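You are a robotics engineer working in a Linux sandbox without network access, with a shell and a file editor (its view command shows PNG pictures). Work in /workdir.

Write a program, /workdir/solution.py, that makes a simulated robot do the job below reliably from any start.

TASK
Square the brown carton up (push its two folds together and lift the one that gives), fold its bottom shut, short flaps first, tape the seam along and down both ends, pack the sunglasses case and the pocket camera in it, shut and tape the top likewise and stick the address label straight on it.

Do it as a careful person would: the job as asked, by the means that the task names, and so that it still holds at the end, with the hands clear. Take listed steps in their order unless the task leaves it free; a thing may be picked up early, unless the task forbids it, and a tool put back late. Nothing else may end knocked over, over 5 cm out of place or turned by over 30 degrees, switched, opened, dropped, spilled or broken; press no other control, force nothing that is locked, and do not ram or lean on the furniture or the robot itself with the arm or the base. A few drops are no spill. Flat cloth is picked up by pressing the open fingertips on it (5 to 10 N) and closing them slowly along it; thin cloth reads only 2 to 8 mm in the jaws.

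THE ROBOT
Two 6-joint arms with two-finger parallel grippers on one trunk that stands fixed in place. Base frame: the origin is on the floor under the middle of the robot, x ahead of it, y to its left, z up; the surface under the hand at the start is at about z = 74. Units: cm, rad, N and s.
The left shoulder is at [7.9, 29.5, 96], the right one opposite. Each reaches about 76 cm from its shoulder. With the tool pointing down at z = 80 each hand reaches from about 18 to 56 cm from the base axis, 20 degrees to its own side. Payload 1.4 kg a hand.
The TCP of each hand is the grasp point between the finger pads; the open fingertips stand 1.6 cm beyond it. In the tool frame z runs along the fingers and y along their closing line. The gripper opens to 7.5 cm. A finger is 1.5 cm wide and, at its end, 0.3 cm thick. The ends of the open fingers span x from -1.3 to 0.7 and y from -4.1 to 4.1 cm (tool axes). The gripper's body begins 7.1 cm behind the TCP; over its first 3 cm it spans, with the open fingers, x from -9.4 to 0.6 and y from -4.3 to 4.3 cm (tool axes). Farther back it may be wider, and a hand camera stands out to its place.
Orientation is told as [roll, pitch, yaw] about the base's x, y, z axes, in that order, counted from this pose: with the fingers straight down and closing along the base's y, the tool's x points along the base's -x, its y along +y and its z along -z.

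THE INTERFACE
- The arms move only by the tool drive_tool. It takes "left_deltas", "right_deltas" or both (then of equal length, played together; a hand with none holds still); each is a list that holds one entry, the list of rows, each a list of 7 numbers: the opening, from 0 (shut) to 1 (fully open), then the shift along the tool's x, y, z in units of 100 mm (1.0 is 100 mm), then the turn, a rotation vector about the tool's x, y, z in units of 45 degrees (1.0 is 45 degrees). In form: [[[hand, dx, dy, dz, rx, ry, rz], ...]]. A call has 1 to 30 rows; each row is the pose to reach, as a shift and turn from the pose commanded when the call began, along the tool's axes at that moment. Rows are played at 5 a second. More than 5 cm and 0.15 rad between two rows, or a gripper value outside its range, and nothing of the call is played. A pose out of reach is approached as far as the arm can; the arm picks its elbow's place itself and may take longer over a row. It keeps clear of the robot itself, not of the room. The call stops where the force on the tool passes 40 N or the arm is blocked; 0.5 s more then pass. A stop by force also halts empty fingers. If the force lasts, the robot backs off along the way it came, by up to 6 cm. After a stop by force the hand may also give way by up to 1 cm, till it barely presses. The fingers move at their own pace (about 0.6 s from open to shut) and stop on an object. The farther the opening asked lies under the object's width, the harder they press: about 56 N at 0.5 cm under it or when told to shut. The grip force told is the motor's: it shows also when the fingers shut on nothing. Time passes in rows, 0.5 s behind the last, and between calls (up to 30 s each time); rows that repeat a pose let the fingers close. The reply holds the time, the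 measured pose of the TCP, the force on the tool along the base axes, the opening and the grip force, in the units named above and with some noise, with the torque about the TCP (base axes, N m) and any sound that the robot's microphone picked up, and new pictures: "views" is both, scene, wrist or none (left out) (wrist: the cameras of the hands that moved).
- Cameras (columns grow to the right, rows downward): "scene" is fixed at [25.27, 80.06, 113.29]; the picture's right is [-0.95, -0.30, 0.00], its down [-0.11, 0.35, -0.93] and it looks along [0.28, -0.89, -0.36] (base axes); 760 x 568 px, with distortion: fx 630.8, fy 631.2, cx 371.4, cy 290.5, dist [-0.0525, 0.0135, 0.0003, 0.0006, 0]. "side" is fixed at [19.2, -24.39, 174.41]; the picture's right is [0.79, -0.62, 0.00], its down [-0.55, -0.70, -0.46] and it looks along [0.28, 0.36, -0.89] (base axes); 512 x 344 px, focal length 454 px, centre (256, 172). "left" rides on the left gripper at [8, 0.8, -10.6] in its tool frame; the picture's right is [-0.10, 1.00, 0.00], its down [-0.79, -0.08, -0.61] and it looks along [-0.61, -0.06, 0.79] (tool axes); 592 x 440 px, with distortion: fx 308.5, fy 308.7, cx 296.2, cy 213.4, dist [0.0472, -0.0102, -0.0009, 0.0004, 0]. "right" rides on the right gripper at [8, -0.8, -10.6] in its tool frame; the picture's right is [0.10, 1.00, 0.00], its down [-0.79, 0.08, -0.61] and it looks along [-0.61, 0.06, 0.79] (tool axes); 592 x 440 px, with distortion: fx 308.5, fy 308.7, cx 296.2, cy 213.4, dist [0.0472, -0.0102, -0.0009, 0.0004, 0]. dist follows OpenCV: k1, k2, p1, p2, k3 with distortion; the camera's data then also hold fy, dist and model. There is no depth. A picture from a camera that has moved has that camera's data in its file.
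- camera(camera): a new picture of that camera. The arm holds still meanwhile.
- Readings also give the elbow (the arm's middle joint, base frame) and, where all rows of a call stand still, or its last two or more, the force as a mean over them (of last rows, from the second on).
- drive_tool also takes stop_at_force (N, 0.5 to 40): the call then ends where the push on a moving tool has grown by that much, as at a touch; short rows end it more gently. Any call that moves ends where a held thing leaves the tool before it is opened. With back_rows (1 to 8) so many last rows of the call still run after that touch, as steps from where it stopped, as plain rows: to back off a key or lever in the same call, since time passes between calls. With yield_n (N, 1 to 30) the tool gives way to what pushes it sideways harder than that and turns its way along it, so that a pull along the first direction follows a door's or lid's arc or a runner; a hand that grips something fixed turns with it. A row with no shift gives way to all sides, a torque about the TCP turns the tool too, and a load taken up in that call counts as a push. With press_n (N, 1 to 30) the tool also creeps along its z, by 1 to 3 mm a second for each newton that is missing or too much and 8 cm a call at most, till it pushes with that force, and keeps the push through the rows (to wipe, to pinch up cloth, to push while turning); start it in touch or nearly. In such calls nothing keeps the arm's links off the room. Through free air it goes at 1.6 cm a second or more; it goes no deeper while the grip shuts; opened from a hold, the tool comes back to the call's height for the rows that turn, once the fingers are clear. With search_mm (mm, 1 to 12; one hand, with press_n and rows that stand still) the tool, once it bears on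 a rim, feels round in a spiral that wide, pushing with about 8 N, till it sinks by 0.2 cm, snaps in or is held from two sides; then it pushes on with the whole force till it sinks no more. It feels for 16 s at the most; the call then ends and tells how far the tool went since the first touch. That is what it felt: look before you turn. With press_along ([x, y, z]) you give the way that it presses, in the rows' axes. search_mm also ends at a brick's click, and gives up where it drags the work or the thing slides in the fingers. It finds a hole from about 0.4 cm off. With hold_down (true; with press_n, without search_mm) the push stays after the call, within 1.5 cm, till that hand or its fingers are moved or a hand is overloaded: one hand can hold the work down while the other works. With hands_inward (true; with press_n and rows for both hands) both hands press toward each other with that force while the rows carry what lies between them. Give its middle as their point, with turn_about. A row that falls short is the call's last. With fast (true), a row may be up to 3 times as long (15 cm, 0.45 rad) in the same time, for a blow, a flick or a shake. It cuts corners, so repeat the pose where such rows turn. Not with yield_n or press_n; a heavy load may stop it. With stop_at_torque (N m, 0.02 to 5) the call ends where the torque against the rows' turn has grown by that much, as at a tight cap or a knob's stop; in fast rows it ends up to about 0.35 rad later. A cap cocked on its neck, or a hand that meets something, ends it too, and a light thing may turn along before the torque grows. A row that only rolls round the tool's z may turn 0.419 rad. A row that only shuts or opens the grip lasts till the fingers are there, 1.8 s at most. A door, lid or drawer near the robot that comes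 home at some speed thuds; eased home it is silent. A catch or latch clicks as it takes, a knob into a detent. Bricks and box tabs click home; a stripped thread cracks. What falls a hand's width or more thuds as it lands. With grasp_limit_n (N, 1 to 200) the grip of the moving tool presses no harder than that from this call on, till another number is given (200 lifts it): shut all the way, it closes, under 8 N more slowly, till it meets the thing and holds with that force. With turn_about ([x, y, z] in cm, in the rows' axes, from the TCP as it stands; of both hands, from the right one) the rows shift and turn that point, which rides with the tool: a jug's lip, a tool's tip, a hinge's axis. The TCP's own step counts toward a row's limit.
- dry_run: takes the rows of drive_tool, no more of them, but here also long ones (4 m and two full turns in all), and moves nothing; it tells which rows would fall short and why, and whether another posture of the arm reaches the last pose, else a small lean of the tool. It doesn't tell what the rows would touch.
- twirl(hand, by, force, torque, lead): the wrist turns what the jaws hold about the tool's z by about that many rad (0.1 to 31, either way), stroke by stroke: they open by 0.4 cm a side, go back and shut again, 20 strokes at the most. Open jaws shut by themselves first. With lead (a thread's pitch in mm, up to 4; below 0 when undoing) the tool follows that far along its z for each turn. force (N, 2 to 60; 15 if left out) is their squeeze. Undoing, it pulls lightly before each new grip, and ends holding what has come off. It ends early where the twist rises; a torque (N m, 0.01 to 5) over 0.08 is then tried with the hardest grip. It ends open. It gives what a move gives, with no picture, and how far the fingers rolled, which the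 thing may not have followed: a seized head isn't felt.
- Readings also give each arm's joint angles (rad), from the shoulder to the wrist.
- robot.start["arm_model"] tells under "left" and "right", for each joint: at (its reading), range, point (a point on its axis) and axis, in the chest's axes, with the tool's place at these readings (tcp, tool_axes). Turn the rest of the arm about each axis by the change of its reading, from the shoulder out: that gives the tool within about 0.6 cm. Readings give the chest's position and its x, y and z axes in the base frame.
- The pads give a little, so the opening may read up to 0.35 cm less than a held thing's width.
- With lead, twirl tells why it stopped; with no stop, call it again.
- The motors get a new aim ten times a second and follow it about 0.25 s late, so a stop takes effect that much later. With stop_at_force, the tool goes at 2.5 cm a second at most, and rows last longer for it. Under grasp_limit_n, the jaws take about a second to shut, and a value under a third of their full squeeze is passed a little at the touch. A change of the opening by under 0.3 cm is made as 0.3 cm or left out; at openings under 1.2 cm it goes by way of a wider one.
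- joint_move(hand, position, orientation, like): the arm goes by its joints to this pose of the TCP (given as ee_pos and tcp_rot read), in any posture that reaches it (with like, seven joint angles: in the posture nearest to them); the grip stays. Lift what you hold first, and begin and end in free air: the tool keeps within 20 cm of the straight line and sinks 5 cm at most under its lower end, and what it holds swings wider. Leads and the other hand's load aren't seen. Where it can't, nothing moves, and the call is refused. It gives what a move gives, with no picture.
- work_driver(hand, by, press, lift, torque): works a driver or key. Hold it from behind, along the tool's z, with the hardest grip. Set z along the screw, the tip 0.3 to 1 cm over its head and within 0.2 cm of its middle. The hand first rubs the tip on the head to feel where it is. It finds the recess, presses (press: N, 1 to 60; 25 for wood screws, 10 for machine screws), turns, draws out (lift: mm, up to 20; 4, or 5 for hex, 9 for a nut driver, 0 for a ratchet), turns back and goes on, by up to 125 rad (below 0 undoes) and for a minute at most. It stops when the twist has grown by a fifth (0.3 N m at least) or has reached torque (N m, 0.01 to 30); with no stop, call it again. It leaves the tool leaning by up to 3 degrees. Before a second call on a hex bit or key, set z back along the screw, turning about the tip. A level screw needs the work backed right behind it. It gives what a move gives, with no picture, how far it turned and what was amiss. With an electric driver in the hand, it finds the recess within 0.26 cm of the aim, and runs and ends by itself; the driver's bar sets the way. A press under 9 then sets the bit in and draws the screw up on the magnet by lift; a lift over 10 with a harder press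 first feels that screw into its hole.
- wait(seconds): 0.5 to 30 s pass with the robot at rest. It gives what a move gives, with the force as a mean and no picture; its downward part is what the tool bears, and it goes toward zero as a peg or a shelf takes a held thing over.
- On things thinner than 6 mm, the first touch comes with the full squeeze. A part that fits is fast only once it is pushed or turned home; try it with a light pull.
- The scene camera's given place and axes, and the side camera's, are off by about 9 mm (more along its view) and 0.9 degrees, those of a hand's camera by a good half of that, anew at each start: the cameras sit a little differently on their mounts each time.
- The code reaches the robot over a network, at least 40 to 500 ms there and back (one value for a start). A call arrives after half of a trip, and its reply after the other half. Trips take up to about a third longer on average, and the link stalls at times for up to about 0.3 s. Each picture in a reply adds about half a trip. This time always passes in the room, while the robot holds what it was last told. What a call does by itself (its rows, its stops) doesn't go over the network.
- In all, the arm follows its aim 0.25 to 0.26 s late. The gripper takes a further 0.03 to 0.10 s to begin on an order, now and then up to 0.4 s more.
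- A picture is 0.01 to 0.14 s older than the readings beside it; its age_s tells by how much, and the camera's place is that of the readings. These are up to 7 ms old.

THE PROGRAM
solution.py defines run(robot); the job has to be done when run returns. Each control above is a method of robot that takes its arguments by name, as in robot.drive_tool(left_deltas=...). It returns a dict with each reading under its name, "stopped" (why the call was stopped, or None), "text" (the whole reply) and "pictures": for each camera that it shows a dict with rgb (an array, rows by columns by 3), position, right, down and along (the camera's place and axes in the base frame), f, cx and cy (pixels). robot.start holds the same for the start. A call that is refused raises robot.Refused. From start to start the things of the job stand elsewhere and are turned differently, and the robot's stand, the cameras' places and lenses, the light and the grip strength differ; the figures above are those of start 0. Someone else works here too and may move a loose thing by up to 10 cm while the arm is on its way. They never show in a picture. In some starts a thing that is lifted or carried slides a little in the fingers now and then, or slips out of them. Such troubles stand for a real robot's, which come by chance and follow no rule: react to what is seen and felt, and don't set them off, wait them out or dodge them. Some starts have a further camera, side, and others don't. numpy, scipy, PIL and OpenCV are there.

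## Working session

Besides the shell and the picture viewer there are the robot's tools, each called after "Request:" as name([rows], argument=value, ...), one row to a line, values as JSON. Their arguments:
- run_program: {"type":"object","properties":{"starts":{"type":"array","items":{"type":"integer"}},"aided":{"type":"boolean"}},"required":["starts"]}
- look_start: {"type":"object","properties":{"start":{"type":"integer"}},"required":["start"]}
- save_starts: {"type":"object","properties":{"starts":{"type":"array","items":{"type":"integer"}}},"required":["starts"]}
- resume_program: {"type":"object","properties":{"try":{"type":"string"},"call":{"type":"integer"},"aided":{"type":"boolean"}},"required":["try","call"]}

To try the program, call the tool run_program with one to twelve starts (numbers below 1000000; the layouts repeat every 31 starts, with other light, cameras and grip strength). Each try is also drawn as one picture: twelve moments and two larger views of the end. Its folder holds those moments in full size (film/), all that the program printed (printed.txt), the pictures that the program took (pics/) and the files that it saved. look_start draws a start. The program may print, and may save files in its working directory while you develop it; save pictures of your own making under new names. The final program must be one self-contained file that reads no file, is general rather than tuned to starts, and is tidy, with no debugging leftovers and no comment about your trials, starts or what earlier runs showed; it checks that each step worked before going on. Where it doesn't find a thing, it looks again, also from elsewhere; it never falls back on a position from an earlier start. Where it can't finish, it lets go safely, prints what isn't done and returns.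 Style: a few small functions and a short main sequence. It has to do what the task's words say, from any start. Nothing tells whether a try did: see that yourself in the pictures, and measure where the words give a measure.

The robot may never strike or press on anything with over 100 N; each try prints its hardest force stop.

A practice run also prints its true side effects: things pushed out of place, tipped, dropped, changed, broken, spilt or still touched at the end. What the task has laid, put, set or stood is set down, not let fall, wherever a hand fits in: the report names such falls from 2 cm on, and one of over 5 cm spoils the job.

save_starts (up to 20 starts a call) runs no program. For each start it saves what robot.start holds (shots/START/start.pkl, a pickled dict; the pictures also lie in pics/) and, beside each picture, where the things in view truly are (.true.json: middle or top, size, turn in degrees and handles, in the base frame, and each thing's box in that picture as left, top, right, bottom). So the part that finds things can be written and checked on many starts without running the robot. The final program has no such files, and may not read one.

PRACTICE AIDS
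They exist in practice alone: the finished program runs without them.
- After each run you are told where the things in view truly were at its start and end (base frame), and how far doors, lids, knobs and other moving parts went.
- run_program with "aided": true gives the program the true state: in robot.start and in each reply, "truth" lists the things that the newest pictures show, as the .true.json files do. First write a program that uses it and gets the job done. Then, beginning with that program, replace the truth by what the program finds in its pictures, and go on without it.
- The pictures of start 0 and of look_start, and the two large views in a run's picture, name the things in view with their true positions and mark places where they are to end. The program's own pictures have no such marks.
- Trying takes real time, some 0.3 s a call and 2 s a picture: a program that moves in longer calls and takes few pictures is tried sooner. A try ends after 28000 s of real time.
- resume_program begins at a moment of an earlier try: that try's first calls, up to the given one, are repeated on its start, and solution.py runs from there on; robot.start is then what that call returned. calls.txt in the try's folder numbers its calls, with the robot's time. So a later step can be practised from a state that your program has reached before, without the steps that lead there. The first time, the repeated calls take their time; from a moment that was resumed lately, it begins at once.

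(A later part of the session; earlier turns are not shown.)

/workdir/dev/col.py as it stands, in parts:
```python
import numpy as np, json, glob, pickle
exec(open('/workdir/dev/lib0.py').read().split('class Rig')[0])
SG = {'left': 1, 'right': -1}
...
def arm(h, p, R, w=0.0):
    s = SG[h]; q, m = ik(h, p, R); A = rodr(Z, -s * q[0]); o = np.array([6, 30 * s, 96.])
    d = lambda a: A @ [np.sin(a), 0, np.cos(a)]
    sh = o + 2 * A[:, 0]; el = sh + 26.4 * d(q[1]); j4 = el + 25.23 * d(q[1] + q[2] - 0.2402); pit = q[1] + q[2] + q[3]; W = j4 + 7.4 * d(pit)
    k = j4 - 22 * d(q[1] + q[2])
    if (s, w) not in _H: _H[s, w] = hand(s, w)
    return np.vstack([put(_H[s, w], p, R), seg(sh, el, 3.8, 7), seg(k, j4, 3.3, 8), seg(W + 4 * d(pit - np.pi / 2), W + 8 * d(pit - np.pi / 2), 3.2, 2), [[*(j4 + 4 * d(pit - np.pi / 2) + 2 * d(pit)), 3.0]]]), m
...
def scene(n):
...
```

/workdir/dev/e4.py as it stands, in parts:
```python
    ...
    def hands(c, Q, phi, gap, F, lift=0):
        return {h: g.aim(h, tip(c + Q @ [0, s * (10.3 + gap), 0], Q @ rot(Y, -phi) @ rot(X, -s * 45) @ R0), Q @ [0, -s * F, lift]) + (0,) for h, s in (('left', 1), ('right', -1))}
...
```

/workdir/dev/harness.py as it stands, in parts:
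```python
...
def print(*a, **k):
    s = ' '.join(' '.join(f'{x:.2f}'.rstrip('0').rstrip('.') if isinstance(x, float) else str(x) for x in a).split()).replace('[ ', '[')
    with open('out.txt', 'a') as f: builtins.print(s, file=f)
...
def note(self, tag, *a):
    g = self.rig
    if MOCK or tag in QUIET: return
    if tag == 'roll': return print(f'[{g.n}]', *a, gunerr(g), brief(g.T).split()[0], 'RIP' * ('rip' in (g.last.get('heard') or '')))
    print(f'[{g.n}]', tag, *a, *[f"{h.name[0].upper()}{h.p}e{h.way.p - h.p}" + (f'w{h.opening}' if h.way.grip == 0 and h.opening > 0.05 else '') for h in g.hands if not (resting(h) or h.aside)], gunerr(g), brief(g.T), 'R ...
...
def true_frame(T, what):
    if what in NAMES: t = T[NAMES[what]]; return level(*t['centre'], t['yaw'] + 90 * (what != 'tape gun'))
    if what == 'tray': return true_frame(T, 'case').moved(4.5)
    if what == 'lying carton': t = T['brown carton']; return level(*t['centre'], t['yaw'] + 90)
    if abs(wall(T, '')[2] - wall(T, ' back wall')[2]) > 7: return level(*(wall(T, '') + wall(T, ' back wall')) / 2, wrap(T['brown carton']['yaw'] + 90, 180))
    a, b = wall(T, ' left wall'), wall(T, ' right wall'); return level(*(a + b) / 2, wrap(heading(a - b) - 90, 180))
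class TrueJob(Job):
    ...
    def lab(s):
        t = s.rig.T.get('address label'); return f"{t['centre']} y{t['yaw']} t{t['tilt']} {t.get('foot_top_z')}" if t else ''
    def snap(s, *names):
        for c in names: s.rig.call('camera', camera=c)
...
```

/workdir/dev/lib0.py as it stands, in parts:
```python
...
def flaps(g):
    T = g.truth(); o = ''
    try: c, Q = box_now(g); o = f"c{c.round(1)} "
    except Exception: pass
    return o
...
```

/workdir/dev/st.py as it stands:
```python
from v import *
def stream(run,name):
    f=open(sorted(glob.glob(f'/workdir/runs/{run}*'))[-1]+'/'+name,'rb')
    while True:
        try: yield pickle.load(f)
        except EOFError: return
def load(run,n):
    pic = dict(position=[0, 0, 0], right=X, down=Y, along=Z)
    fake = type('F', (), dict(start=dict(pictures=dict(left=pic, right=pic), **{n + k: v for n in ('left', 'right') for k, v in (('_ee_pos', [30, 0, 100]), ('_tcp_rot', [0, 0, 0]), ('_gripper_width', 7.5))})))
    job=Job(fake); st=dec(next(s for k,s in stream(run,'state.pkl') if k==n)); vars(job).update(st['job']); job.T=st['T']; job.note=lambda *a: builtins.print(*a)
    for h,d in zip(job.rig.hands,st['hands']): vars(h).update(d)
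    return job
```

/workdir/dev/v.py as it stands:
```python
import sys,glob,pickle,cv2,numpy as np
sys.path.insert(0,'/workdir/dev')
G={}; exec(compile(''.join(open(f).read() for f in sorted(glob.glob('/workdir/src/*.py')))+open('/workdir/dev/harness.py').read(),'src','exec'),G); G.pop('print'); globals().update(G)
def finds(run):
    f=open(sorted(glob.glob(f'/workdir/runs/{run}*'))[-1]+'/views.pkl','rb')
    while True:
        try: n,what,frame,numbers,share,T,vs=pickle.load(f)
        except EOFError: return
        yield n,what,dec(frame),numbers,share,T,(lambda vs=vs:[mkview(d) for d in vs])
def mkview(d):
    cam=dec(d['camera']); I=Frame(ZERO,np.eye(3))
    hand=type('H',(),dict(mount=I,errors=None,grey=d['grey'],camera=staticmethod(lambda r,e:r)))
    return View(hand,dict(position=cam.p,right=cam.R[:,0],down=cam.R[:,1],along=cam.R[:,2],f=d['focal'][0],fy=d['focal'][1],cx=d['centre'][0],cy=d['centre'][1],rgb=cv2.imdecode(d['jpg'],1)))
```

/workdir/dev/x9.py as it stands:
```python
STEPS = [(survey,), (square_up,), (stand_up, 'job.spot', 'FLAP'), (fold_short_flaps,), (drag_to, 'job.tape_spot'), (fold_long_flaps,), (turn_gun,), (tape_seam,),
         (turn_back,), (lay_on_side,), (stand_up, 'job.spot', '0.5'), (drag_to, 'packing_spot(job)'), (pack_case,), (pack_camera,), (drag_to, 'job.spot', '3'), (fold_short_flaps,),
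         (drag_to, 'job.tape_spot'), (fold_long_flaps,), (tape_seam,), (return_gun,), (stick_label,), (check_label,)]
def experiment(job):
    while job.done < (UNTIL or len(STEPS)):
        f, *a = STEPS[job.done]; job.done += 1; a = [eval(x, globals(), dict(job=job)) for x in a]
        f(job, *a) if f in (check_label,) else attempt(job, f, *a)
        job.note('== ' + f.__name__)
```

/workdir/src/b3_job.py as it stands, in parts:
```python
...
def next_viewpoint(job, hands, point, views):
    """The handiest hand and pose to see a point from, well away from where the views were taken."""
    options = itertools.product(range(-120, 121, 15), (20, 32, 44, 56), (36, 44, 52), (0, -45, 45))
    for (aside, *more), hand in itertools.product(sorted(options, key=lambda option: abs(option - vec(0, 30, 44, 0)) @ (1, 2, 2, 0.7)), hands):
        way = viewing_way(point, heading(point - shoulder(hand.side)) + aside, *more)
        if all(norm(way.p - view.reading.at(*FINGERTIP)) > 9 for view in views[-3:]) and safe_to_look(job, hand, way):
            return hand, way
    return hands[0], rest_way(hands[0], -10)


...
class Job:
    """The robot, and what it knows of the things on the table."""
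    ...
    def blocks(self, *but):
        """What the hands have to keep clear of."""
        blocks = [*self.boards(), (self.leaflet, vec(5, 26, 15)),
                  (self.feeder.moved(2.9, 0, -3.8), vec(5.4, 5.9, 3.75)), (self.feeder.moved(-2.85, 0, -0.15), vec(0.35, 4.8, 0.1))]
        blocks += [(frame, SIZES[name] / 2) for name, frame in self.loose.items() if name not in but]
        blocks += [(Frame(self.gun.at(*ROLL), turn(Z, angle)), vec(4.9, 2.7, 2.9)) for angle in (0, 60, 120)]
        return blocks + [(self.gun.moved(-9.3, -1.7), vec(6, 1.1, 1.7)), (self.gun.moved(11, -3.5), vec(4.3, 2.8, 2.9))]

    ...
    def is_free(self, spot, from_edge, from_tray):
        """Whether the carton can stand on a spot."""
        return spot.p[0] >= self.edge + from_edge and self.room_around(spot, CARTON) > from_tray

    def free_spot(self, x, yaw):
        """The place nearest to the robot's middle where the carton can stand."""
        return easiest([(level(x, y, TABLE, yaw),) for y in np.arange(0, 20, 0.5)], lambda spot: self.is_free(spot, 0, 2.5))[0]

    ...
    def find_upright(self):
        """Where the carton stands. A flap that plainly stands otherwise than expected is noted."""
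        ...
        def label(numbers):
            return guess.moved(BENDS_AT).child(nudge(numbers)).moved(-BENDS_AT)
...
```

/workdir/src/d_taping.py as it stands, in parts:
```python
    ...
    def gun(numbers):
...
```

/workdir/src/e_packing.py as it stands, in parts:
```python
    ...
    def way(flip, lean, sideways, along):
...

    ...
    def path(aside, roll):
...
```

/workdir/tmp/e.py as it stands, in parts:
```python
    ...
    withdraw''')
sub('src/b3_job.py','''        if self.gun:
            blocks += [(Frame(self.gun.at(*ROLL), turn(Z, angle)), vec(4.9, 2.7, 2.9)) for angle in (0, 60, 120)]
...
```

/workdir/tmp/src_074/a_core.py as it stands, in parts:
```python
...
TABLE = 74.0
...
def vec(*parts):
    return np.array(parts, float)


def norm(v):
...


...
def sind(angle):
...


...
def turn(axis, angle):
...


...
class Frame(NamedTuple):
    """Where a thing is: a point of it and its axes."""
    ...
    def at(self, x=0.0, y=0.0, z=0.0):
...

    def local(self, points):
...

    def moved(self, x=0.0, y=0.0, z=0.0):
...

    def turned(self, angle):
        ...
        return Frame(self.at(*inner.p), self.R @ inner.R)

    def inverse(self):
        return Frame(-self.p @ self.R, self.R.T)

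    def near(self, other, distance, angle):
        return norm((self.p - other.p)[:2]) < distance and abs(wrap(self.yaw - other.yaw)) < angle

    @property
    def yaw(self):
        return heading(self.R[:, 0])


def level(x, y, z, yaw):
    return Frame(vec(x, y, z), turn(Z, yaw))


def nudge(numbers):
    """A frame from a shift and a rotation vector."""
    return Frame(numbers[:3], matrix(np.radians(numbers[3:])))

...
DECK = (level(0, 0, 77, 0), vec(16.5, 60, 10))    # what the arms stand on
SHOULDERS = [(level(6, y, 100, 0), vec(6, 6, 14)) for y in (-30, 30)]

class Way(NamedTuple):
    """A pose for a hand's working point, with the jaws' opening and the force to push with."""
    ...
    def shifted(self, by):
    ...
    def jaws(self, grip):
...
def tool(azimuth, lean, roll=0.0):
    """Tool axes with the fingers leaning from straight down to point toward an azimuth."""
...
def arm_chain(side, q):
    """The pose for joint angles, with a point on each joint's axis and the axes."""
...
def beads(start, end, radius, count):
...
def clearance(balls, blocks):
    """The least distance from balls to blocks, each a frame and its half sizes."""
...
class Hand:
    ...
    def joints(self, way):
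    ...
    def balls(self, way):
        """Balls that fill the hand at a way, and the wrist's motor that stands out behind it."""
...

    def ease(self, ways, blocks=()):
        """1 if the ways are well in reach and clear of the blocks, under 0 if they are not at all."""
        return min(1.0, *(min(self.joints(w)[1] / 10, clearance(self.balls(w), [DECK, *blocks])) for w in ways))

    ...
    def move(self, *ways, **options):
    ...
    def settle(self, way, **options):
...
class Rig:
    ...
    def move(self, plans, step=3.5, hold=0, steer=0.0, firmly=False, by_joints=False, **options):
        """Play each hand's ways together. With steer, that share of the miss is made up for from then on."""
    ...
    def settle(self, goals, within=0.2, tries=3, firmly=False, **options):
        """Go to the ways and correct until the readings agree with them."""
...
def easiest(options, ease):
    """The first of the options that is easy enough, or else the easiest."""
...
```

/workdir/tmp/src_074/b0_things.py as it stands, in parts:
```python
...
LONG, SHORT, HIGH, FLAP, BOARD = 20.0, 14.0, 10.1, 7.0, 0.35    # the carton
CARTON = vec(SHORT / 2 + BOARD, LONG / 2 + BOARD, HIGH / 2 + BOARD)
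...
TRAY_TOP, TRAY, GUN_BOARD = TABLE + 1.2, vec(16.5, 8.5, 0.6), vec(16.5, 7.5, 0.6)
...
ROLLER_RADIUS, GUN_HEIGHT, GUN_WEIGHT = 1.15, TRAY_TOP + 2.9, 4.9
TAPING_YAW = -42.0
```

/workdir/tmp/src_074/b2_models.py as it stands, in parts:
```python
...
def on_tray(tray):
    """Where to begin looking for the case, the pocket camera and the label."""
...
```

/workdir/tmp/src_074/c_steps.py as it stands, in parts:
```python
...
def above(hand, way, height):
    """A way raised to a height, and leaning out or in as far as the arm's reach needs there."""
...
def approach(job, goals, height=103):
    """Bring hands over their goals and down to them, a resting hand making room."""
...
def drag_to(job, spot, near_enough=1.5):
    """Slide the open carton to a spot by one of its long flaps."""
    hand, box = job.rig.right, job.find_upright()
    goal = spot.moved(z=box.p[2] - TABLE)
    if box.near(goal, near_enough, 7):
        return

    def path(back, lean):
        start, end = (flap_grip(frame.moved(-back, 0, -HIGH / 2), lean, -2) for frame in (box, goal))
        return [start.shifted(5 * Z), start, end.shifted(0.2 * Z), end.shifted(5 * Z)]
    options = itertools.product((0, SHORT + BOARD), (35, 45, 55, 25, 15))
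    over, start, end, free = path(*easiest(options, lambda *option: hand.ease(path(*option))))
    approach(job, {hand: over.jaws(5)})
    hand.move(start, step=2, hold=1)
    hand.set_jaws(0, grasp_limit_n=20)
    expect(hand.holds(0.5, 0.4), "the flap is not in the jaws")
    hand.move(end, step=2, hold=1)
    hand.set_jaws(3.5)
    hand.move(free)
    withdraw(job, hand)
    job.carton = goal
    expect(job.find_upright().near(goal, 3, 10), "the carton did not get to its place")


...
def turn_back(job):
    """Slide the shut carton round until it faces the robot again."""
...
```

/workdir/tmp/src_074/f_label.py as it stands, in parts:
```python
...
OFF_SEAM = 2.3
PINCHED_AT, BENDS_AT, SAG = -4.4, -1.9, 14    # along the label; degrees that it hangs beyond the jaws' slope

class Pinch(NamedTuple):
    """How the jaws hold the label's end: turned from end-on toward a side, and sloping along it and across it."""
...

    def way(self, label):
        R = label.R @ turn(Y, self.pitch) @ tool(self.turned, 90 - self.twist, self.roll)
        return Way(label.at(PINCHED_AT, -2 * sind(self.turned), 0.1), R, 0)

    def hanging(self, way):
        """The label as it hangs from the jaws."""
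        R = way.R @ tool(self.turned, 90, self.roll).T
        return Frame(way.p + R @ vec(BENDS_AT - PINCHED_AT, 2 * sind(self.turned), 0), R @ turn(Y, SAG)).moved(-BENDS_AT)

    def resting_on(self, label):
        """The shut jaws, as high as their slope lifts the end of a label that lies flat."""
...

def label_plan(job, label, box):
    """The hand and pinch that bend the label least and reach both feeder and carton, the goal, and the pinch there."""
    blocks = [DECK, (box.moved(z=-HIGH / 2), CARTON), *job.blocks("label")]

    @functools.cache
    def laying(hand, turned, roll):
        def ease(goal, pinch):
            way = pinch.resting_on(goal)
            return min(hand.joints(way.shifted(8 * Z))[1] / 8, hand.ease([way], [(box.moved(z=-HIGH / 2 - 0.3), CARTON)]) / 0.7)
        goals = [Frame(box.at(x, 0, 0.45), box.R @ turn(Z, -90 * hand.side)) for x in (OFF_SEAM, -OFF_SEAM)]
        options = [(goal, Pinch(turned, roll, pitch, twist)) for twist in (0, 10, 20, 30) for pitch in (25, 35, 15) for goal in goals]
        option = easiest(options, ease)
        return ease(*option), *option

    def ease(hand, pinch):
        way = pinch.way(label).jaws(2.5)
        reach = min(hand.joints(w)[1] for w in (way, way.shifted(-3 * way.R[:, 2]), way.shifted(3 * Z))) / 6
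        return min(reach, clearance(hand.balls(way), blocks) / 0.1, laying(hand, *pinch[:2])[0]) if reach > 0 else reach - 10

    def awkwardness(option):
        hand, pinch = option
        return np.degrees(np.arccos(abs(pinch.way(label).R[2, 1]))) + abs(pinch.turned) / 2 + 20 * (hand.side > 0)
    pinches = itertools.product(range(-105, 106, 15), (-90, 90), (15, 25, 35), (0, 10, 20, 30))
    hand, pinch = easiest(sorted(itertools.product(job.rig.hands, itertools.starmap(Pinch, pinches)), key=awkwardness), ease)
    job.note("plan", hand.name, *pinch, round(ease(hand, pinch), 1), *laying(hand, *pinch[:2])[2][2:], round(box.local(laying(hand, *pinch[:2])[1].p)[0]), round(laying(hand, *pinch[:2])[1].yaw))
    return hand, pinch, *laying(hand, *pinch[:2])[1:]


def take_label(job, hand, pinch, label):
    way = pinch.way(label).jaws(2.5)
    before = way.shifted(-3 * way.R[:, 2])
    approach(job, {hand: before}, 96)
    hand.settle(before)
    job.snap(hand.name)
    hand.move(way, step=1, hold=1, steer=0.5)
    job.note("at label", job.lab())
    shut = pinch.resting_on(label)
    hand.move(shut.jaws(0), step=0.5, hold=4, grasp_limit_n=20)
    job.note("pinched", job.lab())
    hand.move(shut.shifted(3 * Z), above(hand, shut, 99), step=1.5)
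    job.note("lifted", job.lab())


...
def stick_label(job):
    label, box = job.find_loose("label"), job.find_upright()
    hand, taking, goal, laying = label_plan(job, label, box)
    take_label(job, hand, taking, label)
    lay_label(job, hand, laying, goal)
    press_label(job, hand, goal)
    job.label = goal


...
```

```bash
cd /workdir && for r in 40 56; do echo "## $r"; dev/r 074_start$r 870 1100 200 "plan|at label|pinched|lifted|STOP" | sed 's/ C\[\([^ ]*\) .*/ C[\1/' | cut -c1-170; done; dev/sv 1 074_start53:826 074_start55:805 074_start40:887; grep -n "" runs/074_start40/calls.txt | sed -n 895,902p | cut -c1-60; ls runs/074_start40/pics | tail -22 | tr '\n' ' '
```

```text
## 40
[870] pinched [46.4, -25.2, 82.7] y82.0 t0 [82.6, 82.8] L[52.1 -22.3 90.6]e[-1.4 -1.5 -6. ] C[46.1,-5.1,79.0]y-129t76
[871] lifted [46.4, -25.2, 82.7] y82.0 t0 [82.6, 82.8] L[49. -23. 95.2]e[1.6 -0.7 3.8] C[45.0,-6.4,79.2]y-132t90
[895] plan right -60 -90 35 30 0.7 35 0 2 50 C[45.0,-6.4,79.2]y-132t90
[900] at label [46.4, -25.2, 82.7] y82.0 t0 [82.6, 82.8] R[50.1 -28.6 83.4]e[0.1 1.2 -0.6] C[45.0,-6.4,79.2]y-132t90
[901] pinched [46.4, -25.2, 82.7] y82.0 t0 [82.6, 82.8] R[50.1 -27. 85.4]e[0.1 -0.4 1. ] C[45.0,-6.4,79.2]y-132t90
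[902] lifted [46.4, -25.2, 82.7] y82.0 t0 [82.6, 82.8] R[50.1 -26.7 98.4]e[0. -0.7 0.6] C[45.0,-6.4,79.2]y-132t90
[922] plan right -60 -90 35 30 0.6 35 0 2 50 C[45.0,-6.4,79.2]y-132t90
[927] at label [46.4, -25.2, 82.7] y82.0 t0 [82.6, 82.8] R[50.1 -28.5 83.3]e[0.1 1.2 -0.5] C[45.0,-6.4,79.2]y-132t90
[928] pinched [46.4, -25.2, 82.7] y82.0 t0 [82.6, 82.8] R[50. -26.9 85.2]e[0.2 -0.4 1.2] C[45.0,-6.4,79.2]y-132t90
[929] lifted [46.4, -25.2, 82.7] y82.0 t0 [82.6, 82.8] R[50.2 -26.6 98.2]e[0. -0.7 0.8] C[45.0,-6.4,79.2]y-132t90
[949] plan right -60 -90 35 30 0.6 35 0 2 50 C[45.0,-6.4,79.2]y-132t90
[954] at label [46.4, -25.2, 82.7] y82.0 t0 [82.6, 82.8] R[50.2 -28.5 83.3]e[0. 1.2 -0.5] C[45.0,-6.4,79.2]y-132t90
[955] pinched [46.4, -25.1, 82.7] y82.0 t0 [82.6, 82.8] R[50.1 -26.9 85.6]e[0.1 -0.4 0.8]w0.1 C[45.0,-6.4,79.2]y-132t90
[956] lifted [46.4, -25.1, 82.7] y82.0 t0 [82.6, 82.8] R[50.2 -26.7 98.2]e[-0. -0.6 0.8]w0.1 C[45.0,-6.4,79.2]y-132t90
## 56
[883] plan left 90 90 15 10 1.4 25 20 2 -127 C[46.1,-4.1,79.2]y-126t90
[890] at label [40.6, -28.5, 82.7] y91.0 t0 [82.6, 82.8] L[45.1 -26.3 84.9]e[-1. -0.7 -2.1] C[47.3,-4.1,79.2]y-121t90
[891] pinched [40.6, -28.5, 82.7] y91.0 t0 [82.6, 82.8] L[45.3 -26.4 84.8]e[-1.2 -0.5 -0.4] C[47.2,-4.1,79.2]y-121t90
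[892] lifted [40.6, -28.5, 82.7] y91.0 t0 [82.6, 82.8] L[44.6 -25.6 95.5]e[-0.5 -1.3 3.5] C[47.1,-3.9,79.2]y-122t90
[912] plan right -60 90 35 30 1.1 25 10 2 57 C[47.1,-3.9,79.2]y-122t90
[917] at label [40.6, -28.5, 82.7] y92.0 t0 [82.6, 82.8] R[44.2 -31.7 83.5]e[-0. 1. -0.7] C[47.1,-3.9,79.2]y-122t90
[918] pinched [40.6, -28.5, 82.7] y92.0 t0 [82.6, 82.8] R[43.9 -30. 85.5]e[0.3 -0.7 0.9] C[47.1,-3.9,79.2]y-122t90
[919] lifted [40.6, -28.5, 82.7] y92.0 t0 [82.6, 82.8] R[44.2 -29.8 98.3]e[0. -0.9 0.7] C[47.1,-3.9,79.2]y-122t90
[932] STOP None ['left hand out of reach, approached as far as the arm can: row 5 (row 5: the arm would meet the other arm; short by 1.4 cm and 0.052 rad)']
895:895 1671.2 s drive_tool
896:896 1675.1 s drive_tool
897:897 1677.0 s drive_tool
898:898 1678.2 s drive_tool
899:899 1678.5 s camera
900:900 1680.6 s drive_tool
901:901 1683.8 s drive_tool
902:902 1686.6 s drive_tool
940_right.json 940_right.png 951_right.json 951_right.png 954_left.json 954_left.png 955_right.json 955_right.png 958_left.json 958_left.png 963_right.json 963_right.png 972_left.json 972_left.png 982_right.json 982_right.png 985_left.json 985_left.png 986_right.json 986_right.png 990_right.json 990_right.png 
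```

View /workdir/tmp/m.png

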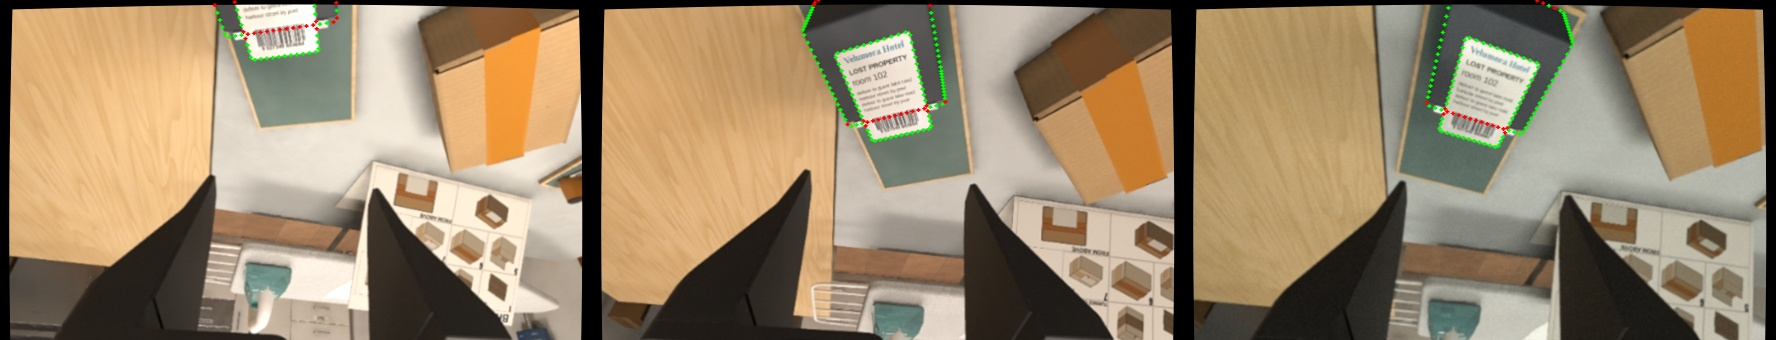

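```bash
cd /workdir && sed -n '/^def carry_between/,$p' src/c_steps.py; sed -n '/^def seam_gapes/,/^def carry_between/p' src/c_steps.py | head -120
```

```text
def carry_between(job, places, axes, force):
    """Clamp the carton's short walls between two fingertips and take the point midway through the places."""
    rig, gap = job.rig, 0.0

    def held(k, **options):
        return {hand: on_short_wall(hand, places[k], axes[hand][k], **options) for hand in rig.hands}
    approach(job, held(0, gap=2.8))
    for _ in range(2):
        rig.move(held(0, force=force, gap=gap), step=1, hold=2)
        gap += (norm(rig.left.p - rig.right.p) - norm(rig.left.way.p - rig.right.way.p)) / 2
        job.note("held", gap)
    expect(abs(gap - 0.4) < 1.2, "the carton is not between the fingertips")
    for k in range(1, len(places)):
        rig.move(held(k, force=force, gap=gap), step=1.2, hold=1, steer=0.4)
        job.note("carried")
    rig.move(held(-1, gap=2.8), step=1)
    withdraw(job, *rig.hands)


def turn_back(job):
    """Slide the shut carton round until it faces the robot again."""
    start, end = job.find_upright().moved(z=-HIGH / 2), job.spot.at(4, 2)
    places = [level(*(start.p + share * (end - start.p))[:2], start.p[2], (1 - share) * start.yaw) for share in np.linspace(0, 1, 5)]

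    def ease(hand, R):
        return min(hand.ease([on_short_wall(hand, place, R, gap=gap) for gap in (1.5, 2.8)], [(place, CARTON)]) for place in places[::4])
    axes = {hand: [max((tool(-azimuth * hand.side, lean, roll) for azimuth in (60, 75, 90, 105) for lean in (35, 45, 55) for roll in range(-90, 91, 30)),
                       key=lambda R: ease(hand, R))] * len(places) for hand in job.rig.hands}
    carry_between(job, places, axes, 3)
    job.carton = places[-1].moved(z=HIGH / 2)
    expect(job.find_upright().near(places[-1], 5, 12), "the carton did not turn")


def lay_on_side(job):
    """Lift the carton by its near side, so that it swings over, and lay it down with its open end toward the robot."""
    start, hands = job.find_upright().moved(-4.5, 0, -HIGH / 2 - 1), job.rig.hands
    shares, heights = (0, 0.2, 0.45, 0.75, 1, 1, 1), TABLE + vec(start.p[2] - TABLE, 13.5, 16, 18, 18.5, 14.5, 11.6)

    def plan(dx, dy):
        end = job.spot.at(dx, dy)
        places = [level(*(start.p + share * (end - start.p))[:2], z, (1 - share) * start.yaw) for share, z in zip(shares, heights)]

        def rolled(hand, lean):
            return [turn(Y, 60 * share - lean) @ turn(X, -45 * hand.side) @ DOWN for share in shares]

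        def ease(hand, axes):
            return hand.ease([on_short_wall(hand, place, R, gap=2.8) for place, R in zip(places, axes)], job.blocks())
        axes = {hand: easiest([(rolled(hand, lean),) for lean in (50, 60, 40, 68)], lambda axes: ease(hand, axes))[0] for hand in hands}
        return places, axes, min(ease(hand, axes[hand]) for hand in hands)
    places, axes, _ = easiest((plan(dx, dy) for dy in (3, 0, 7, 11) for dx in (7, 4, 1)), lambda places, axes, ease: ease)
    carry_between(job, places, axes, 7)
    job.carton, job.flaps = level(*(places[-1].p + X)[:2], TABLE, 0), np.zeros(4)
    job.find_lying([90], 0.5)
def seam_gapes(view, box):
    """Whether the carton's dark inside shows between the long flaps."""
    light = sample(view.light, view.project(np.array([box.at(x, y) for x in np.arange(-3.5, 3.6, 0.25) for y in np.arange(-2, 6.1, 0.5)])))
    return np.mean(light < np.percentile(light, 70) - 1) > 0.07


def look_along_seam(job):
    """From the seam's line, the right hand sees best where it runs and how the long flaps stand. Tells the view."""
    hand, box = job.rig.right, job.carton
    hand.aside = False
    job.rig.travel({hand: above(hand, Way(box.at(0, -12, 16), box.R @ tool(90, 30), WIDE), 0)})
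    view, = take_views(job.rig, [hand])
    angles, slack = ((5, 52), CARTON_SLACK) if seam_gapes(view, box) else ((90,), (4, 1, 1, 1, 1))
    shapes = [(0, 88, 88, *pair) for pair in itertools.product(angles, repeat=2)]
    box, shape, share = locate(carton_parts, box, [view], 4, (-8, -4, 0, 4, 8), shapes, slack)
    job.seen("seam", box, shape, share, [view], carton_parts)
    expect(share > 0.45, "the carton is not where it stood")
    job.carton, job.flaps[2:] = box, shape[3:]
    return view


def fold_long_flaps(job):
    rig, box = job.rig, job.find_upright()
    axes = {rig.left: box.R @ tool(0, 50), rig.right: box.R @ tool(125, 50, -20)}

    def ways(angle, reach, force, gap=0.6):
        plans = {}
        for hand in rig.hands:
            hinge = box.at(-hand.side * SHORT / 2, hand.side * np.interp(angle, (68, 92), (0, 1.5)), BOARD / 2)
            p, push = on_flap(hinge, hand.side * box.R[:, 0], angle, reach, force, gap)
            plans[hand] = Way(p, axes[hand], 0, push)
        return plans
    approach(job, ways(0, 5.5, 0, 3.5))
    for angle in range(0, 85, 7):
        rig.settle(ways(angle, 5.5, 0.28 * min(angle, 11 + 0.28 * angle)), within=0.3, tries=4, firmly=True, step=1)
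        job.note("flaps", angle, rig.left.bias, rig.right.bias)
    rig.move(ways(92, 5.5, 11), step=1)
    rig.call("wait", seconds=30)
    job.note("pressed")
    for plans in (ways(70, 5.5, 2), ways(50, 6, 0, 1), ways(40, 8, 0, 3)):
        rig.move(plans, step=1.5)
    withdraw(job, *rig.hands)
    job.flaps[2:] = 53
    job.find_upright()
    look_along_seam(job)
    expect(job.flaps[2:].min() > 36, "the long flaps sprang open again")


def on_short_wall(hand, middle, R, force=0.0, gap=0.0):
    inward = -hand.side * middle.R[:, 1]
    return Way(middle.p - (LONG / 2 + BOARD + gap) * inward, R, 0, force * inward)


def carry_between(job, places, axes, force):
```

```bash
cd /workdir && python3 - <<'E'
import sys; sys.path.insert(0,'/workdir/dev'); from ed import *
sub('src/a_core.py','''    def ease(self, ways, blocks=()):''','''    def forearm(self, way):
        points = arm_chain(self.side, self.joints(way)[0])[2]
        return np.vstack([beads(points[2], points[3], 3.5, 8), beads(points[3], points[4], 3.5, 3)])

    def ease(self, ways, blocks=()):''')
E
cd dev; cat > lay.py <<'E'
from st import *
import col
EDGES=[29.3, 24, 22, 24, 29.3, 26, 28, 30, 35, 28, 34.3, 29.3, 28.3, 30, 29.3, 24, 27, 29, 29.5, 22, 26, 29.8, 18, 30.5, 23, 23, 19.5, 26, 26, 18, 30]
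def layout_job(n):
    st=pickle.load(open(f'/workdir/shots/{n}/start.pkl','rb')); S=col.scene(n); T=S['T']; job=Job(type('R',(),dict(start=st))); job.note=lambda *a: None
    t=true_frame(T,'tray'); job.tray=level(*t.p[:2],74.6,t.yaw); job.loose=on_tray(job.tray); job.feeder=job.loose['label']; job.edge=EDGES[n]
    if 'blue tape gun' not in T:
        p=S['c']+S['Q']@[0,10,0]; T['blue tape gun']={'centre':[S['c'][0]+3,p[1]+abs(S['Q'][1,0])*12+11,78.1],'yaw':0}
    job.gun=true_frame(T,'tape gun'); job.gun_board = job.gun.moved(0.7, 0, TABLE + TRAY[2] - GUN_HEIGHT); job.leaflet=level(max(60,S['c'][0]+15)+5,S['c'][1]-7,74,0)
    job.spot, job.tape_spot = job.free_spot(max(36, job.edge + 8.5), 0), job.free_spot(max(38.5, job.edge + 10.5), TAPING_YAW)
    return job
E
cat > g8.py <<'E'
from lay import *
for run,n in (('074_start56',859),('074_start56',890),('074_start56',838),('074_start40',869),('074_start55',816),('074_start55',817)):
    job=load(run,n); h=job.rig.left; b=true_frame(job.T,'carton'); b=level(*(b.p+job.gauge)[:2],79.4,b.yaw); w=Way(h.p,h.R,2.5)
    print(run,n,'fore',round(clearance(h.forearm(w),[(b,CARTON)]),1),'hand',round(clearance(h.balls(w),[(b,CARTON)]),1),'col',round(clearance(col.arm('left',h.tcp,h.R,2)[0],[(b,CARTON)]),1),h.joints(w)[0])
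for n in range(31):
    job=layout_job(n); L=job.feeder; blocks=[DECK,*job.blocks('label','case','camera')]; o=[]
    for h in job.rig.hands:
        for t in range(-105,106,15):
            best=max((min(min(h.joints(w)[1] for w in (way, way.shifted(-3 * way.R[:, 2]), way.shifted(3 * Z)))/6,clearance(h.balls(way),blocks)/0.1,1)-tw/1000-p/2000,r,p,tw) for r in (-90,90) for p in (15,25) for tw in (0,10) for way in [Pinch(t,r,p,tw).way(L).jaws(2.5)])
            if best[0]>0.5: o.append(f"{h.name[0]}{t}"+('+' if best[1]>0 else '-')+'p'*(best[2]>15)+'t'*(best[3]>0))
    print(n,L.p[:2].round(),round(L.yaw),*o)
E
python3 g8.py
```

```text
074_start56 859 fore -0.3 hand 0.1 col -0.3 [-42.18  77.68  43.44 -22.07 -45.91  72.14]
074_start56 890 fore -0.0 hand -0.0 col 0.2 [-41.79  78.63  40.8  -21.6  -45.67  68.94]
074_start56 838 fore 0.7 hand 0.1 col 0.1 [-40.61  76.7   44.5  -41.91 -48.92  80.3 ]
074_start40 869 fore 0.9 hand -0.3 col -0.3 [-35.84  78.52  39.94 -34.75 -43.51  75.97]
074_start55 816 fore 2.0 hand -0.3 col -0.5 [-42.59  69.63  52.74  -8.5  -48.27  63.34]
074_start55 817 fore 2.6 hand -0.3 col -0.3 [-42.66  68.93  52.9   -9.52 -48.18  61.56]
0 [ 52. -15.] -174 r-105-t
1 [ 49. -27.] -8 l-105- l-90- l-75- l-60+ l-45+ l-30+ l-15+ l0+ r-45+ r-30+ r-15+ r0+p r15-p r30-p r45- r60-
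2 [ 53. -32.] -7 l-75- l-60+ l-45+ l-30+ l-15+ r-60+p r-45+ r-30+ r-15+ r0+p r15+p r30- r45+ r60-p
3 [ 55. -22.] -5 l-75- l-60+ l-45+ l-30+ l-15+ l0+ r-45+ r-30+ r-15+ r0+ r15+p r30+p r45- r60+
4 [ 60. -12.] -2 l-75- l-60+ l-45+ l-30+ l-15+ l0+ r-30+ r-15+ r0+ r15+ r30- r45- r60+ r75+
5 [ 38. -21.] -164 l60+ l75+ l90+ l105+t
6 [ 51. -29.] 4 l-105- l-90- l-75- l-60+ l-45+ l-30+ l-15+ r-60+p r-45+ r-30+ r-15+p r0+p r15+p r30- r45- r60-p
7 [ 62. -28.] -3 l-75- l-60- l-45- l-30+ r-45+ r-30+ r-15+ r0+ r15+ r30+ r45+ r60+
8 [ 62. -12.] 2 l-90- l-75- l-60+ l-45+ l-30+ l-15+ l0+ r-45+ r-30+ r-15+ r0+ r15+ r30+ r45+ r60+ r75+
9 [ 46. -25.] 172 l105+t r-105-t
10 [ 57. -27.] -89 l0- l15- l30+ l45+ l60+ l75+ l90+ r30+ r45+ r60+ r75+t
11 [ 55. -31.] -93 l15- l30+ l45+ l60+ l75+ r30+ r45+ r60+ r75+t
12 [ 55. -23.] -28 l-75- l-60- l-45+ l-30+ l-15+ l0+ l15+ l30+ r-30+p r-15+ r0+ r15+ r30+p r45+t r60-p r75+t
13 [ 55. -13.] 51 l-105-t l-90- l-75- l-60+ l-45- r-75-t r-60+p r-45+p r-30+p r-15- r0+ r15- r30-
14 [ 62. -19.] -3 l-75- l-60+ l-45+ l-30+ l-15+ l0+ r-45+ r-30+ r-15+ r0+ r15+ r30+ r45+ r60+ r75+
15 [ 61. -36.] -15 r-30+ r-15+ r0+ r15- r30+ r45+ r60+
16 [ 39. -25.] 78 r-45-p r-30- r-15- r0-p
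17 [ 47. -18.] 62 l-105-t l-90- l-75- l-60-pt r-90-pt r-60+pt r-45+pt r-30-p r-15- r0- r15-
18 [ 44. -22.] 99 r-60-p r-45- r-30- r-15-p
19 [ 44. -35.] -82 l-15- l0+ l15+ l30+ l45+ l60+ l75+ r0+p r15+ r30+ r45+ r60+pt
20 [ 59. -28.] 1 l-75- l-60+ l-45+ l-30+ l-15+ r-60+p r-45+ r-30+ r-15+ r0+p r15- r30+ r45+ r60-p
21 [ 66. -22.] -14 l-30+ l-15+ l0+ r-30+ r-15+ r0+ r15+ r30+ r45+ r60+ r75+
22 [ 31. -28.] -156 l45+ l60+ l75+ l90+t l105+t r105+t
23 [ 45. -20.] -166 l75+ l90+ l105+t
24 [ 39. -27.] -154 l60+ l75+ l90+ l105+t r105+t
25 [ 41. -28.] -179 l90+ l105+
26 [ 45. -31.] -62 l-45- l-30+ l-15+ l0+ l15+ l30+ l45+ l60+ r-15+pt r0+ r15+ r30+ r45+t
27 [ 50. -22.] -17 l-90- l-75- l-60+ l-45+ l-30+ l-15+ l0+ r-30+ r-15+ r0+ r15+p r30+t r45-t r60-p r75+p
28 [ 49. -21.] -3 l-105-t l-90- l-75- l-60+ l-45+ l-30+ l-15+ l0- r-45+ r-30+ r-15+ r0+p r15+p r30+p r45+p r60-
29 [ 49. -20.] 15 l-105-t l-90-t l-75- l-60+ l-45+ l-30+ r-60+p r-45+ r-30+ r-15+p r0+p r15+p r30- r45- r60-
30 [ 67. -28.] 2 r-45+ r-30+ r-15+ r0+ r15+ r30+ r45+ r60-
```

```bash
cd /workdir && python3 - <<'E'
import sys; sys.path.insert(0,'/workdir/dev'); from ed import *
f='src/f_label.py'
sub(f,'''PINCHED_AT, BENDS_AT, SAG = -4.4, -1.9, 14    # along the label; degrees that it hangs beyond the jaws' slope''','''BENDS_AT, SAG = -1.9, 14    # along the label; degrees that it hangs beyond the jaws' slope''')
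sub(f,'''    def way(self, label):
        R = label.R @ turn(Y, self.pitch) @ tool(self.turned, 90 - self.twist, self.roll)
        return Way(label.at(PINCHED_AT, -2 * sind(self.turned), 0.1), R, 0)
''','''    @property
    def point(self):
        return vec(-4.4 - 0.55 * sind(self.turned) ** 2, -2 * sind(self.turned), 0)

    def way(self, label):
        return Way(label.at(*self.point) + 0.1 * Z, label.R @ turn(Y, self.pitch) @ tool(self.turned, 90 - self.twist, self.roll), 0)

    def reaching(self, label):
        """The open jaws before the label, and round its end."""
        way = self.way(label).shifted(-0.3 * Z).jaws(3.2)
        return way.shifted(-3.5 * way.R[:, 2] * (1, 1, 0)), way
''')
sub(f,"Frame(way.p + R @ vec(BENDS_AT - PINCHED_AT, 2 * sind(self.turned), 0), R @ turn(Y, SAG))","Frame(way.p + R @ (BENDS_AT * X - self.point), R @ turn(Y, SAG))")
fn(f,'label_plan','''
def pinches_in_reach(job, label):
    """The hands and pinches that get at the label on its feeder, those first that bend it least, and how easily they do."""
    def ease(hand, pinch):
        before, way = pinch.reaching(label)
        reach = min(hand.joints(w)[1] for w in (before, way, way.shifted(3 * Z))) / 6
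        return min(reach, clearance(hand.balls(way), job.blocks("label")) / 0.3, clearance(hand.balls(before), [DECK, TABLE_TOP]))

    def awkwardness(option):
        hand, pinch = option
        return np.degrees(np.arccos(abs(pinch.way(label).R[2, 1]))) + abs(pinch.turned) / 2 + 20 * (hand.side > 0)
    pinches = itertools.starmap(Pinch, itertools.product(np.linspace(-105, 105, 29), (-90, 90), (15, 25), (0, 8, 16)))
    options = [(*option, ease(*option)) for option in sorted(itertools.product(job.rig.hands, pinches), key=awkwardness)]
    enough = min(0.5, max(option[2] for option in options))
    return [option for option in options if option[2] >= enough]


def label_plan(pinches, label, box):
    """The hand and pinch to take the label with, its goal on the carton, the pinch there, and how easy all that is."""
    carton = [(box.moved(z=-HIGH / 2 - 0.3), CARTON)]

    @functools.cache
    def laying(hand, turned, roll):
        def ease(goal, pinch):
            way = pinch.resting_on(goal)
            return min(hand.joints(way.shifted(8 * Z))[1] / 8, hand.ease([way], carton) / 0.7, 1.5 - pinch.twist / 40)
        goals = [Frame(box.at(x, 0, 0.45), box.R @ turn(Z, -90 * hand.side)) for x in (OFF_SEAM, -OFF_SEAM)]
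        option = easiest([(goal, Pinch(turned, roll, pitch, twist)) for twist in (0, 10, 20, 30) for pitch in (25, 35, 15) for goal in goals], ease)
        return *option, ease(*option)

    def ease(hand, pinch, at_feeder):
        arm = np.vstack([part(way) for way in pinch.reaching(label) for part in (hand.balls, hand.forearm)])
        return min(at_feeder, clearance(arm, carton) / 1.5, laying(hand, *pinch[:2])[2])
    hand, pinch, at_feeder = easiest(pinches, ease)
    return hand, pinch, *laying(hand, *pinch[:2])[:2], ease(hand, pinch, at_feeder)


def make_way_for_label(job):
    """Slide the carton aside if it stands in the way of the arm that has to fetch the label."""
    box, pinches = job.find_upright(), pinches_in_reach(job, job.feeder)

    def ease(place):
        if place is not box and not (job.is_free(place.moved(z=TABLE - place.p[2]), 10, 2.5) and place.p[0] < job.leaflet.p[0] - 18):
            return -100
        return label_plan(pinches, job.feeder, place)[-1] / (0.6 if place is box else 1)
    shifts = sorted(itertools.product((0, 3, 6, 9), range(0, 25, 4), (0, 20, 40)), key=lambda shift: norm(vec(*shift) / (1, 1, 4)))
    place, = easiest([(box,)] + [(Frame(box.p + (dx, dy, 0), box.R).turned(angle),) for dx, dy, angle in shifts[1:]], ease)
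    job.note("way", place.p - box.p, place.yaw, ease(place))
    if place is not box:
        slide_carton(job, place)
''')
fn(f,'take_label','''
def take_label(job, hand, pinch, label):
    before, way = pinch.reaching(label)
    approach(job, {hand: before}, 96)
    hand.settle(before)
    job.snap(hand.name)
    hand.move(way, step=1, hold=1, steer=0.5)
    job.note("at label", job.lab())
    shut = pinch.resting_on(label)
    hand.move(shut.jaws(0), step=0.5, hold=4, grasp_limit_n=20)
    job.note("pinched", job.lab())
    hand.move(shut.shifted(3 * Z), above(hand, shut, 99), step=1.5)
    job.note("lifted", job.lab())
''')
sub(f,'''    hand, taking, goal, laying = label_plan(job, label, box)
''','''    hand, taking, goal, laying, _ = label_plan(pinches_in_reach(job, label), label, box)
    job.note("plan", hand.name, *taking, _, *laying[2:], round(box.local(goal.p)[0]))
''')
sub('src/a_core.py','SHOULDERS =','TABLE_TOP = (level(60, 0, TABLE - 5, 0), vec(45, 80, 5))\nSHOULDERS =')
f='src/c_steps.py'
sub(f,'''def turn_back(job):
    """Slide the shut carton round until it faces the robot again."""
    start, end = job.find_upright().moved(z=-HIGH / 2), job.spot.at(4, 2)
    places = [level(*(start.p + share * (end - start.p))[:2], start.p[2], (1 - share) * start.yaw) for share in np.linspace(0, 1, 5)]
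''','''def slide_carton(job, spot):
    """Slide the shut carton to a spot, between both hands."""
    start = job.find_upright().moved(z=-HIGH / 2)
    places = [level(x, y, start.p[2], yaw) for x, y, yaw in np.linspace((*start.p[:2], start.yaw), (*spot.p[:2], spot.yaw), 5)]
''')
sub(f,'"the carton did not turn"','"the carton did not get to its place"')
sub('dev/x9.py',"(turn_back,)","(slide_carton, 'job.spot.moved(4, 2)')")
sub('dev/x9.py',"(stick_label,)","(make_way_for_label,), (stick_label,)")
sub('src/b3_job.py',"options = itertools.product(range(-120, 121, 15), (20, 32, 44, 56), (36, 44, 52), (0, -45, 45))","options = itertools.product(range(-120, 121, 15), (-4, 8, 20, 32, 44, 56), (30, 36, 44, 52), (0, -45, 45))")
E
cd dev; cat > g8.py <<'E'
from lay import *
import time
for n in [int(a) for a in sys.argv[1:]] or range(31):
    job=layout_job(n); L=job.feeder; del job.loose['case'], job.loose['camera']; t=time.time()
    job.carton=job.tape_spot.moved(z=HIGH+BOARD).turned(3); job.find_upright=lambda: job.carton; job.flaps[:]=90
    def slide(job,place): job.carton=place
    G['slide_carton']=slide; make_way_for_label(job); P=pinches_in_reach(job,L)
    h,a,goal,b,e=label_plan(P,L,job.carton)
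    vh,w=next_viewpoint(job,[job.rig.right],L.p,[])
    print(n,(job.carton.p-job.tape_spot.p)[:2].round(),round(job.carton.yaw),h.name,*a,'lay',*b[2:],'ease %.1f'%e,len(P),'view',w.p.round(),'%.0fs'%(time.time()-t),flush=True)
E
python3 g8.py
```

```text
0 [6. 4.] 1 right -105.0 -90 15 16 lay 25 10 ease 1.0 2 view [ 35. -21. 107.] 2s
1 [0. 0.] -39 right 0.0 90 15 8 lay 25 0 ease 1.4 249 view [ 31. -28. 107.] 1s
2 [0. 0.] -39 right 0.0 90 15 8 lay 25 0 ease 1.4 237 view [ 35. -31. 107.] 1s
3 [0. 0.] -39 right -7.5 90 15 0 lay 25 0 ease 1.0 253 view [ 38. -25. 107.] 1s
4 [0. 0.] -39 right 0.0 90 15 0 lay 25 0 ease 1.4 280 view [ 43. -18. 107.] 1s
5 [0. 8.] -39 left 75.0 90 25 16 lay 25 10 ease 1.1 44 view [ 30. -24. 104.] 2s
6 [0. 0.] -39 right 0.0 -90 25 0 lay 25 0 ease 1.4 240 view [ 33. -29. 107.] 1s
7 [0. 0.] -39 right 0.0 90 15 0 lay 25 0 ease 1.4 202 view [ 44. -28. 107.] 1s
8 [0. 0.] -39 right 0.0 90 15 0 lay 25 0 ease 1.2 292 view [ 45. -17. 107.] 1s
9 [0. 8.] -19 left 105.0 90 15 16 lay 25 20 ease 1.0 8 view [ 38. -26. 104.] 2s
10 [0. 0.] -39 right 30.0 90 15 8 lay 25 0 ease 1.4 147 view [ 39. -28. 107.] 2s
11 [0. 0.] -39 right 30.0 90 15 8 lay 25 0 ease 1.3 125 view [ 37. -31. 107.] 2s
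12 [0. 0.] -39 right 0.0 90 15 0 lay 25 0 ease 1.4 246 view [ 37. -26. 107.] 1s
13 [0. 0.] -39 right 0.0 -90 15 0 lay 25 0 ease 1.4 186 view [ 38. -19. 107.] 1s
14 [0. 0.] -39 right 0.0 -90 15 0 lay 25 0 ease 1.3 271 view [ 45. -22. 107.] 1s
15 [0. 0.] -39 right 0.0 90 15 0 lay 25 0 ease 1.4 149 view [ 43. -34. 107.] 1s
16 [0. 0.] -39 right -7.5 -90 15 0 lay 25 0 ease 1.4 37 view [ 30. -26. 104.] 1s
17 [0. 0.] -39 right 0.0 -90 15 0 lay 25 0 ease 1.4 100 view [ 39. -20. 104.] 1s
18 [0. 0.] -39 right -22.5 -90 15 0 lay 25 0 ease 1.2 48 view [ 36. -24. 104.] 1s
19 [0. 0.] -39 right 0.0 90 25 0 lay 25 0 ease 1.2 150 view [ 36. -34. 104.] 1s
20 [0. 0.] -39 right -15.0 90 15 0 lay 25 0 ease 1.4 212 view [ 42. -29. 107.] 1s
21 [0. 0.] -39 right 0.0 -90 15 0 lay 25 0 ease 1.4 191 view [ 49. -24. 107.] 1s
22 [0. 4.] -39 left 52.5 90 15 16 lay 25 0 ease 1.4 56 view [ 26. -29.  98.] 2s
23 [ 0. 12.] -39 left 67.5 90 15 0 lay 25 0 ease 1.1 35 view [ 37. -22. 104.] 3s
24 [0. 4.] -39 left 75.0 90 25 16 lay 25 10 ease 1.1 58 view [ 31. -28. 104.] 2s
25 [3. 4.] -39 left 90.0 90 15 16 lay 25 20 ease 1.0 21 view [ 32. -29. 104.] 2s
26 [0. 0.] -39 right 15.0 90 15 0 lay 25 0 ease 1.1 173 view [ 37. -30. 104.] 1s
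27 [0. 0.] -39 right 0.0 90 15 0 lay 25 0 ease 1.4 248 view [ 32. -25. 107.] 1s
28 [0. 0.] -39 right 0.0 90 15 8 lay 25 0 ease 1.4 256 view [ 32. -24. 107.] 1s
29 [0. 0.] -39 right 0.0 -90 25 0 lay 25 0 ease 1.1 229 view [ 31. -24. 107.] 1s
30 [0. 0.] -39 right 0.0 -90 15 0 lay 25 0 ease 1.4 162 view [ 49. -29. 107.] 1s
```

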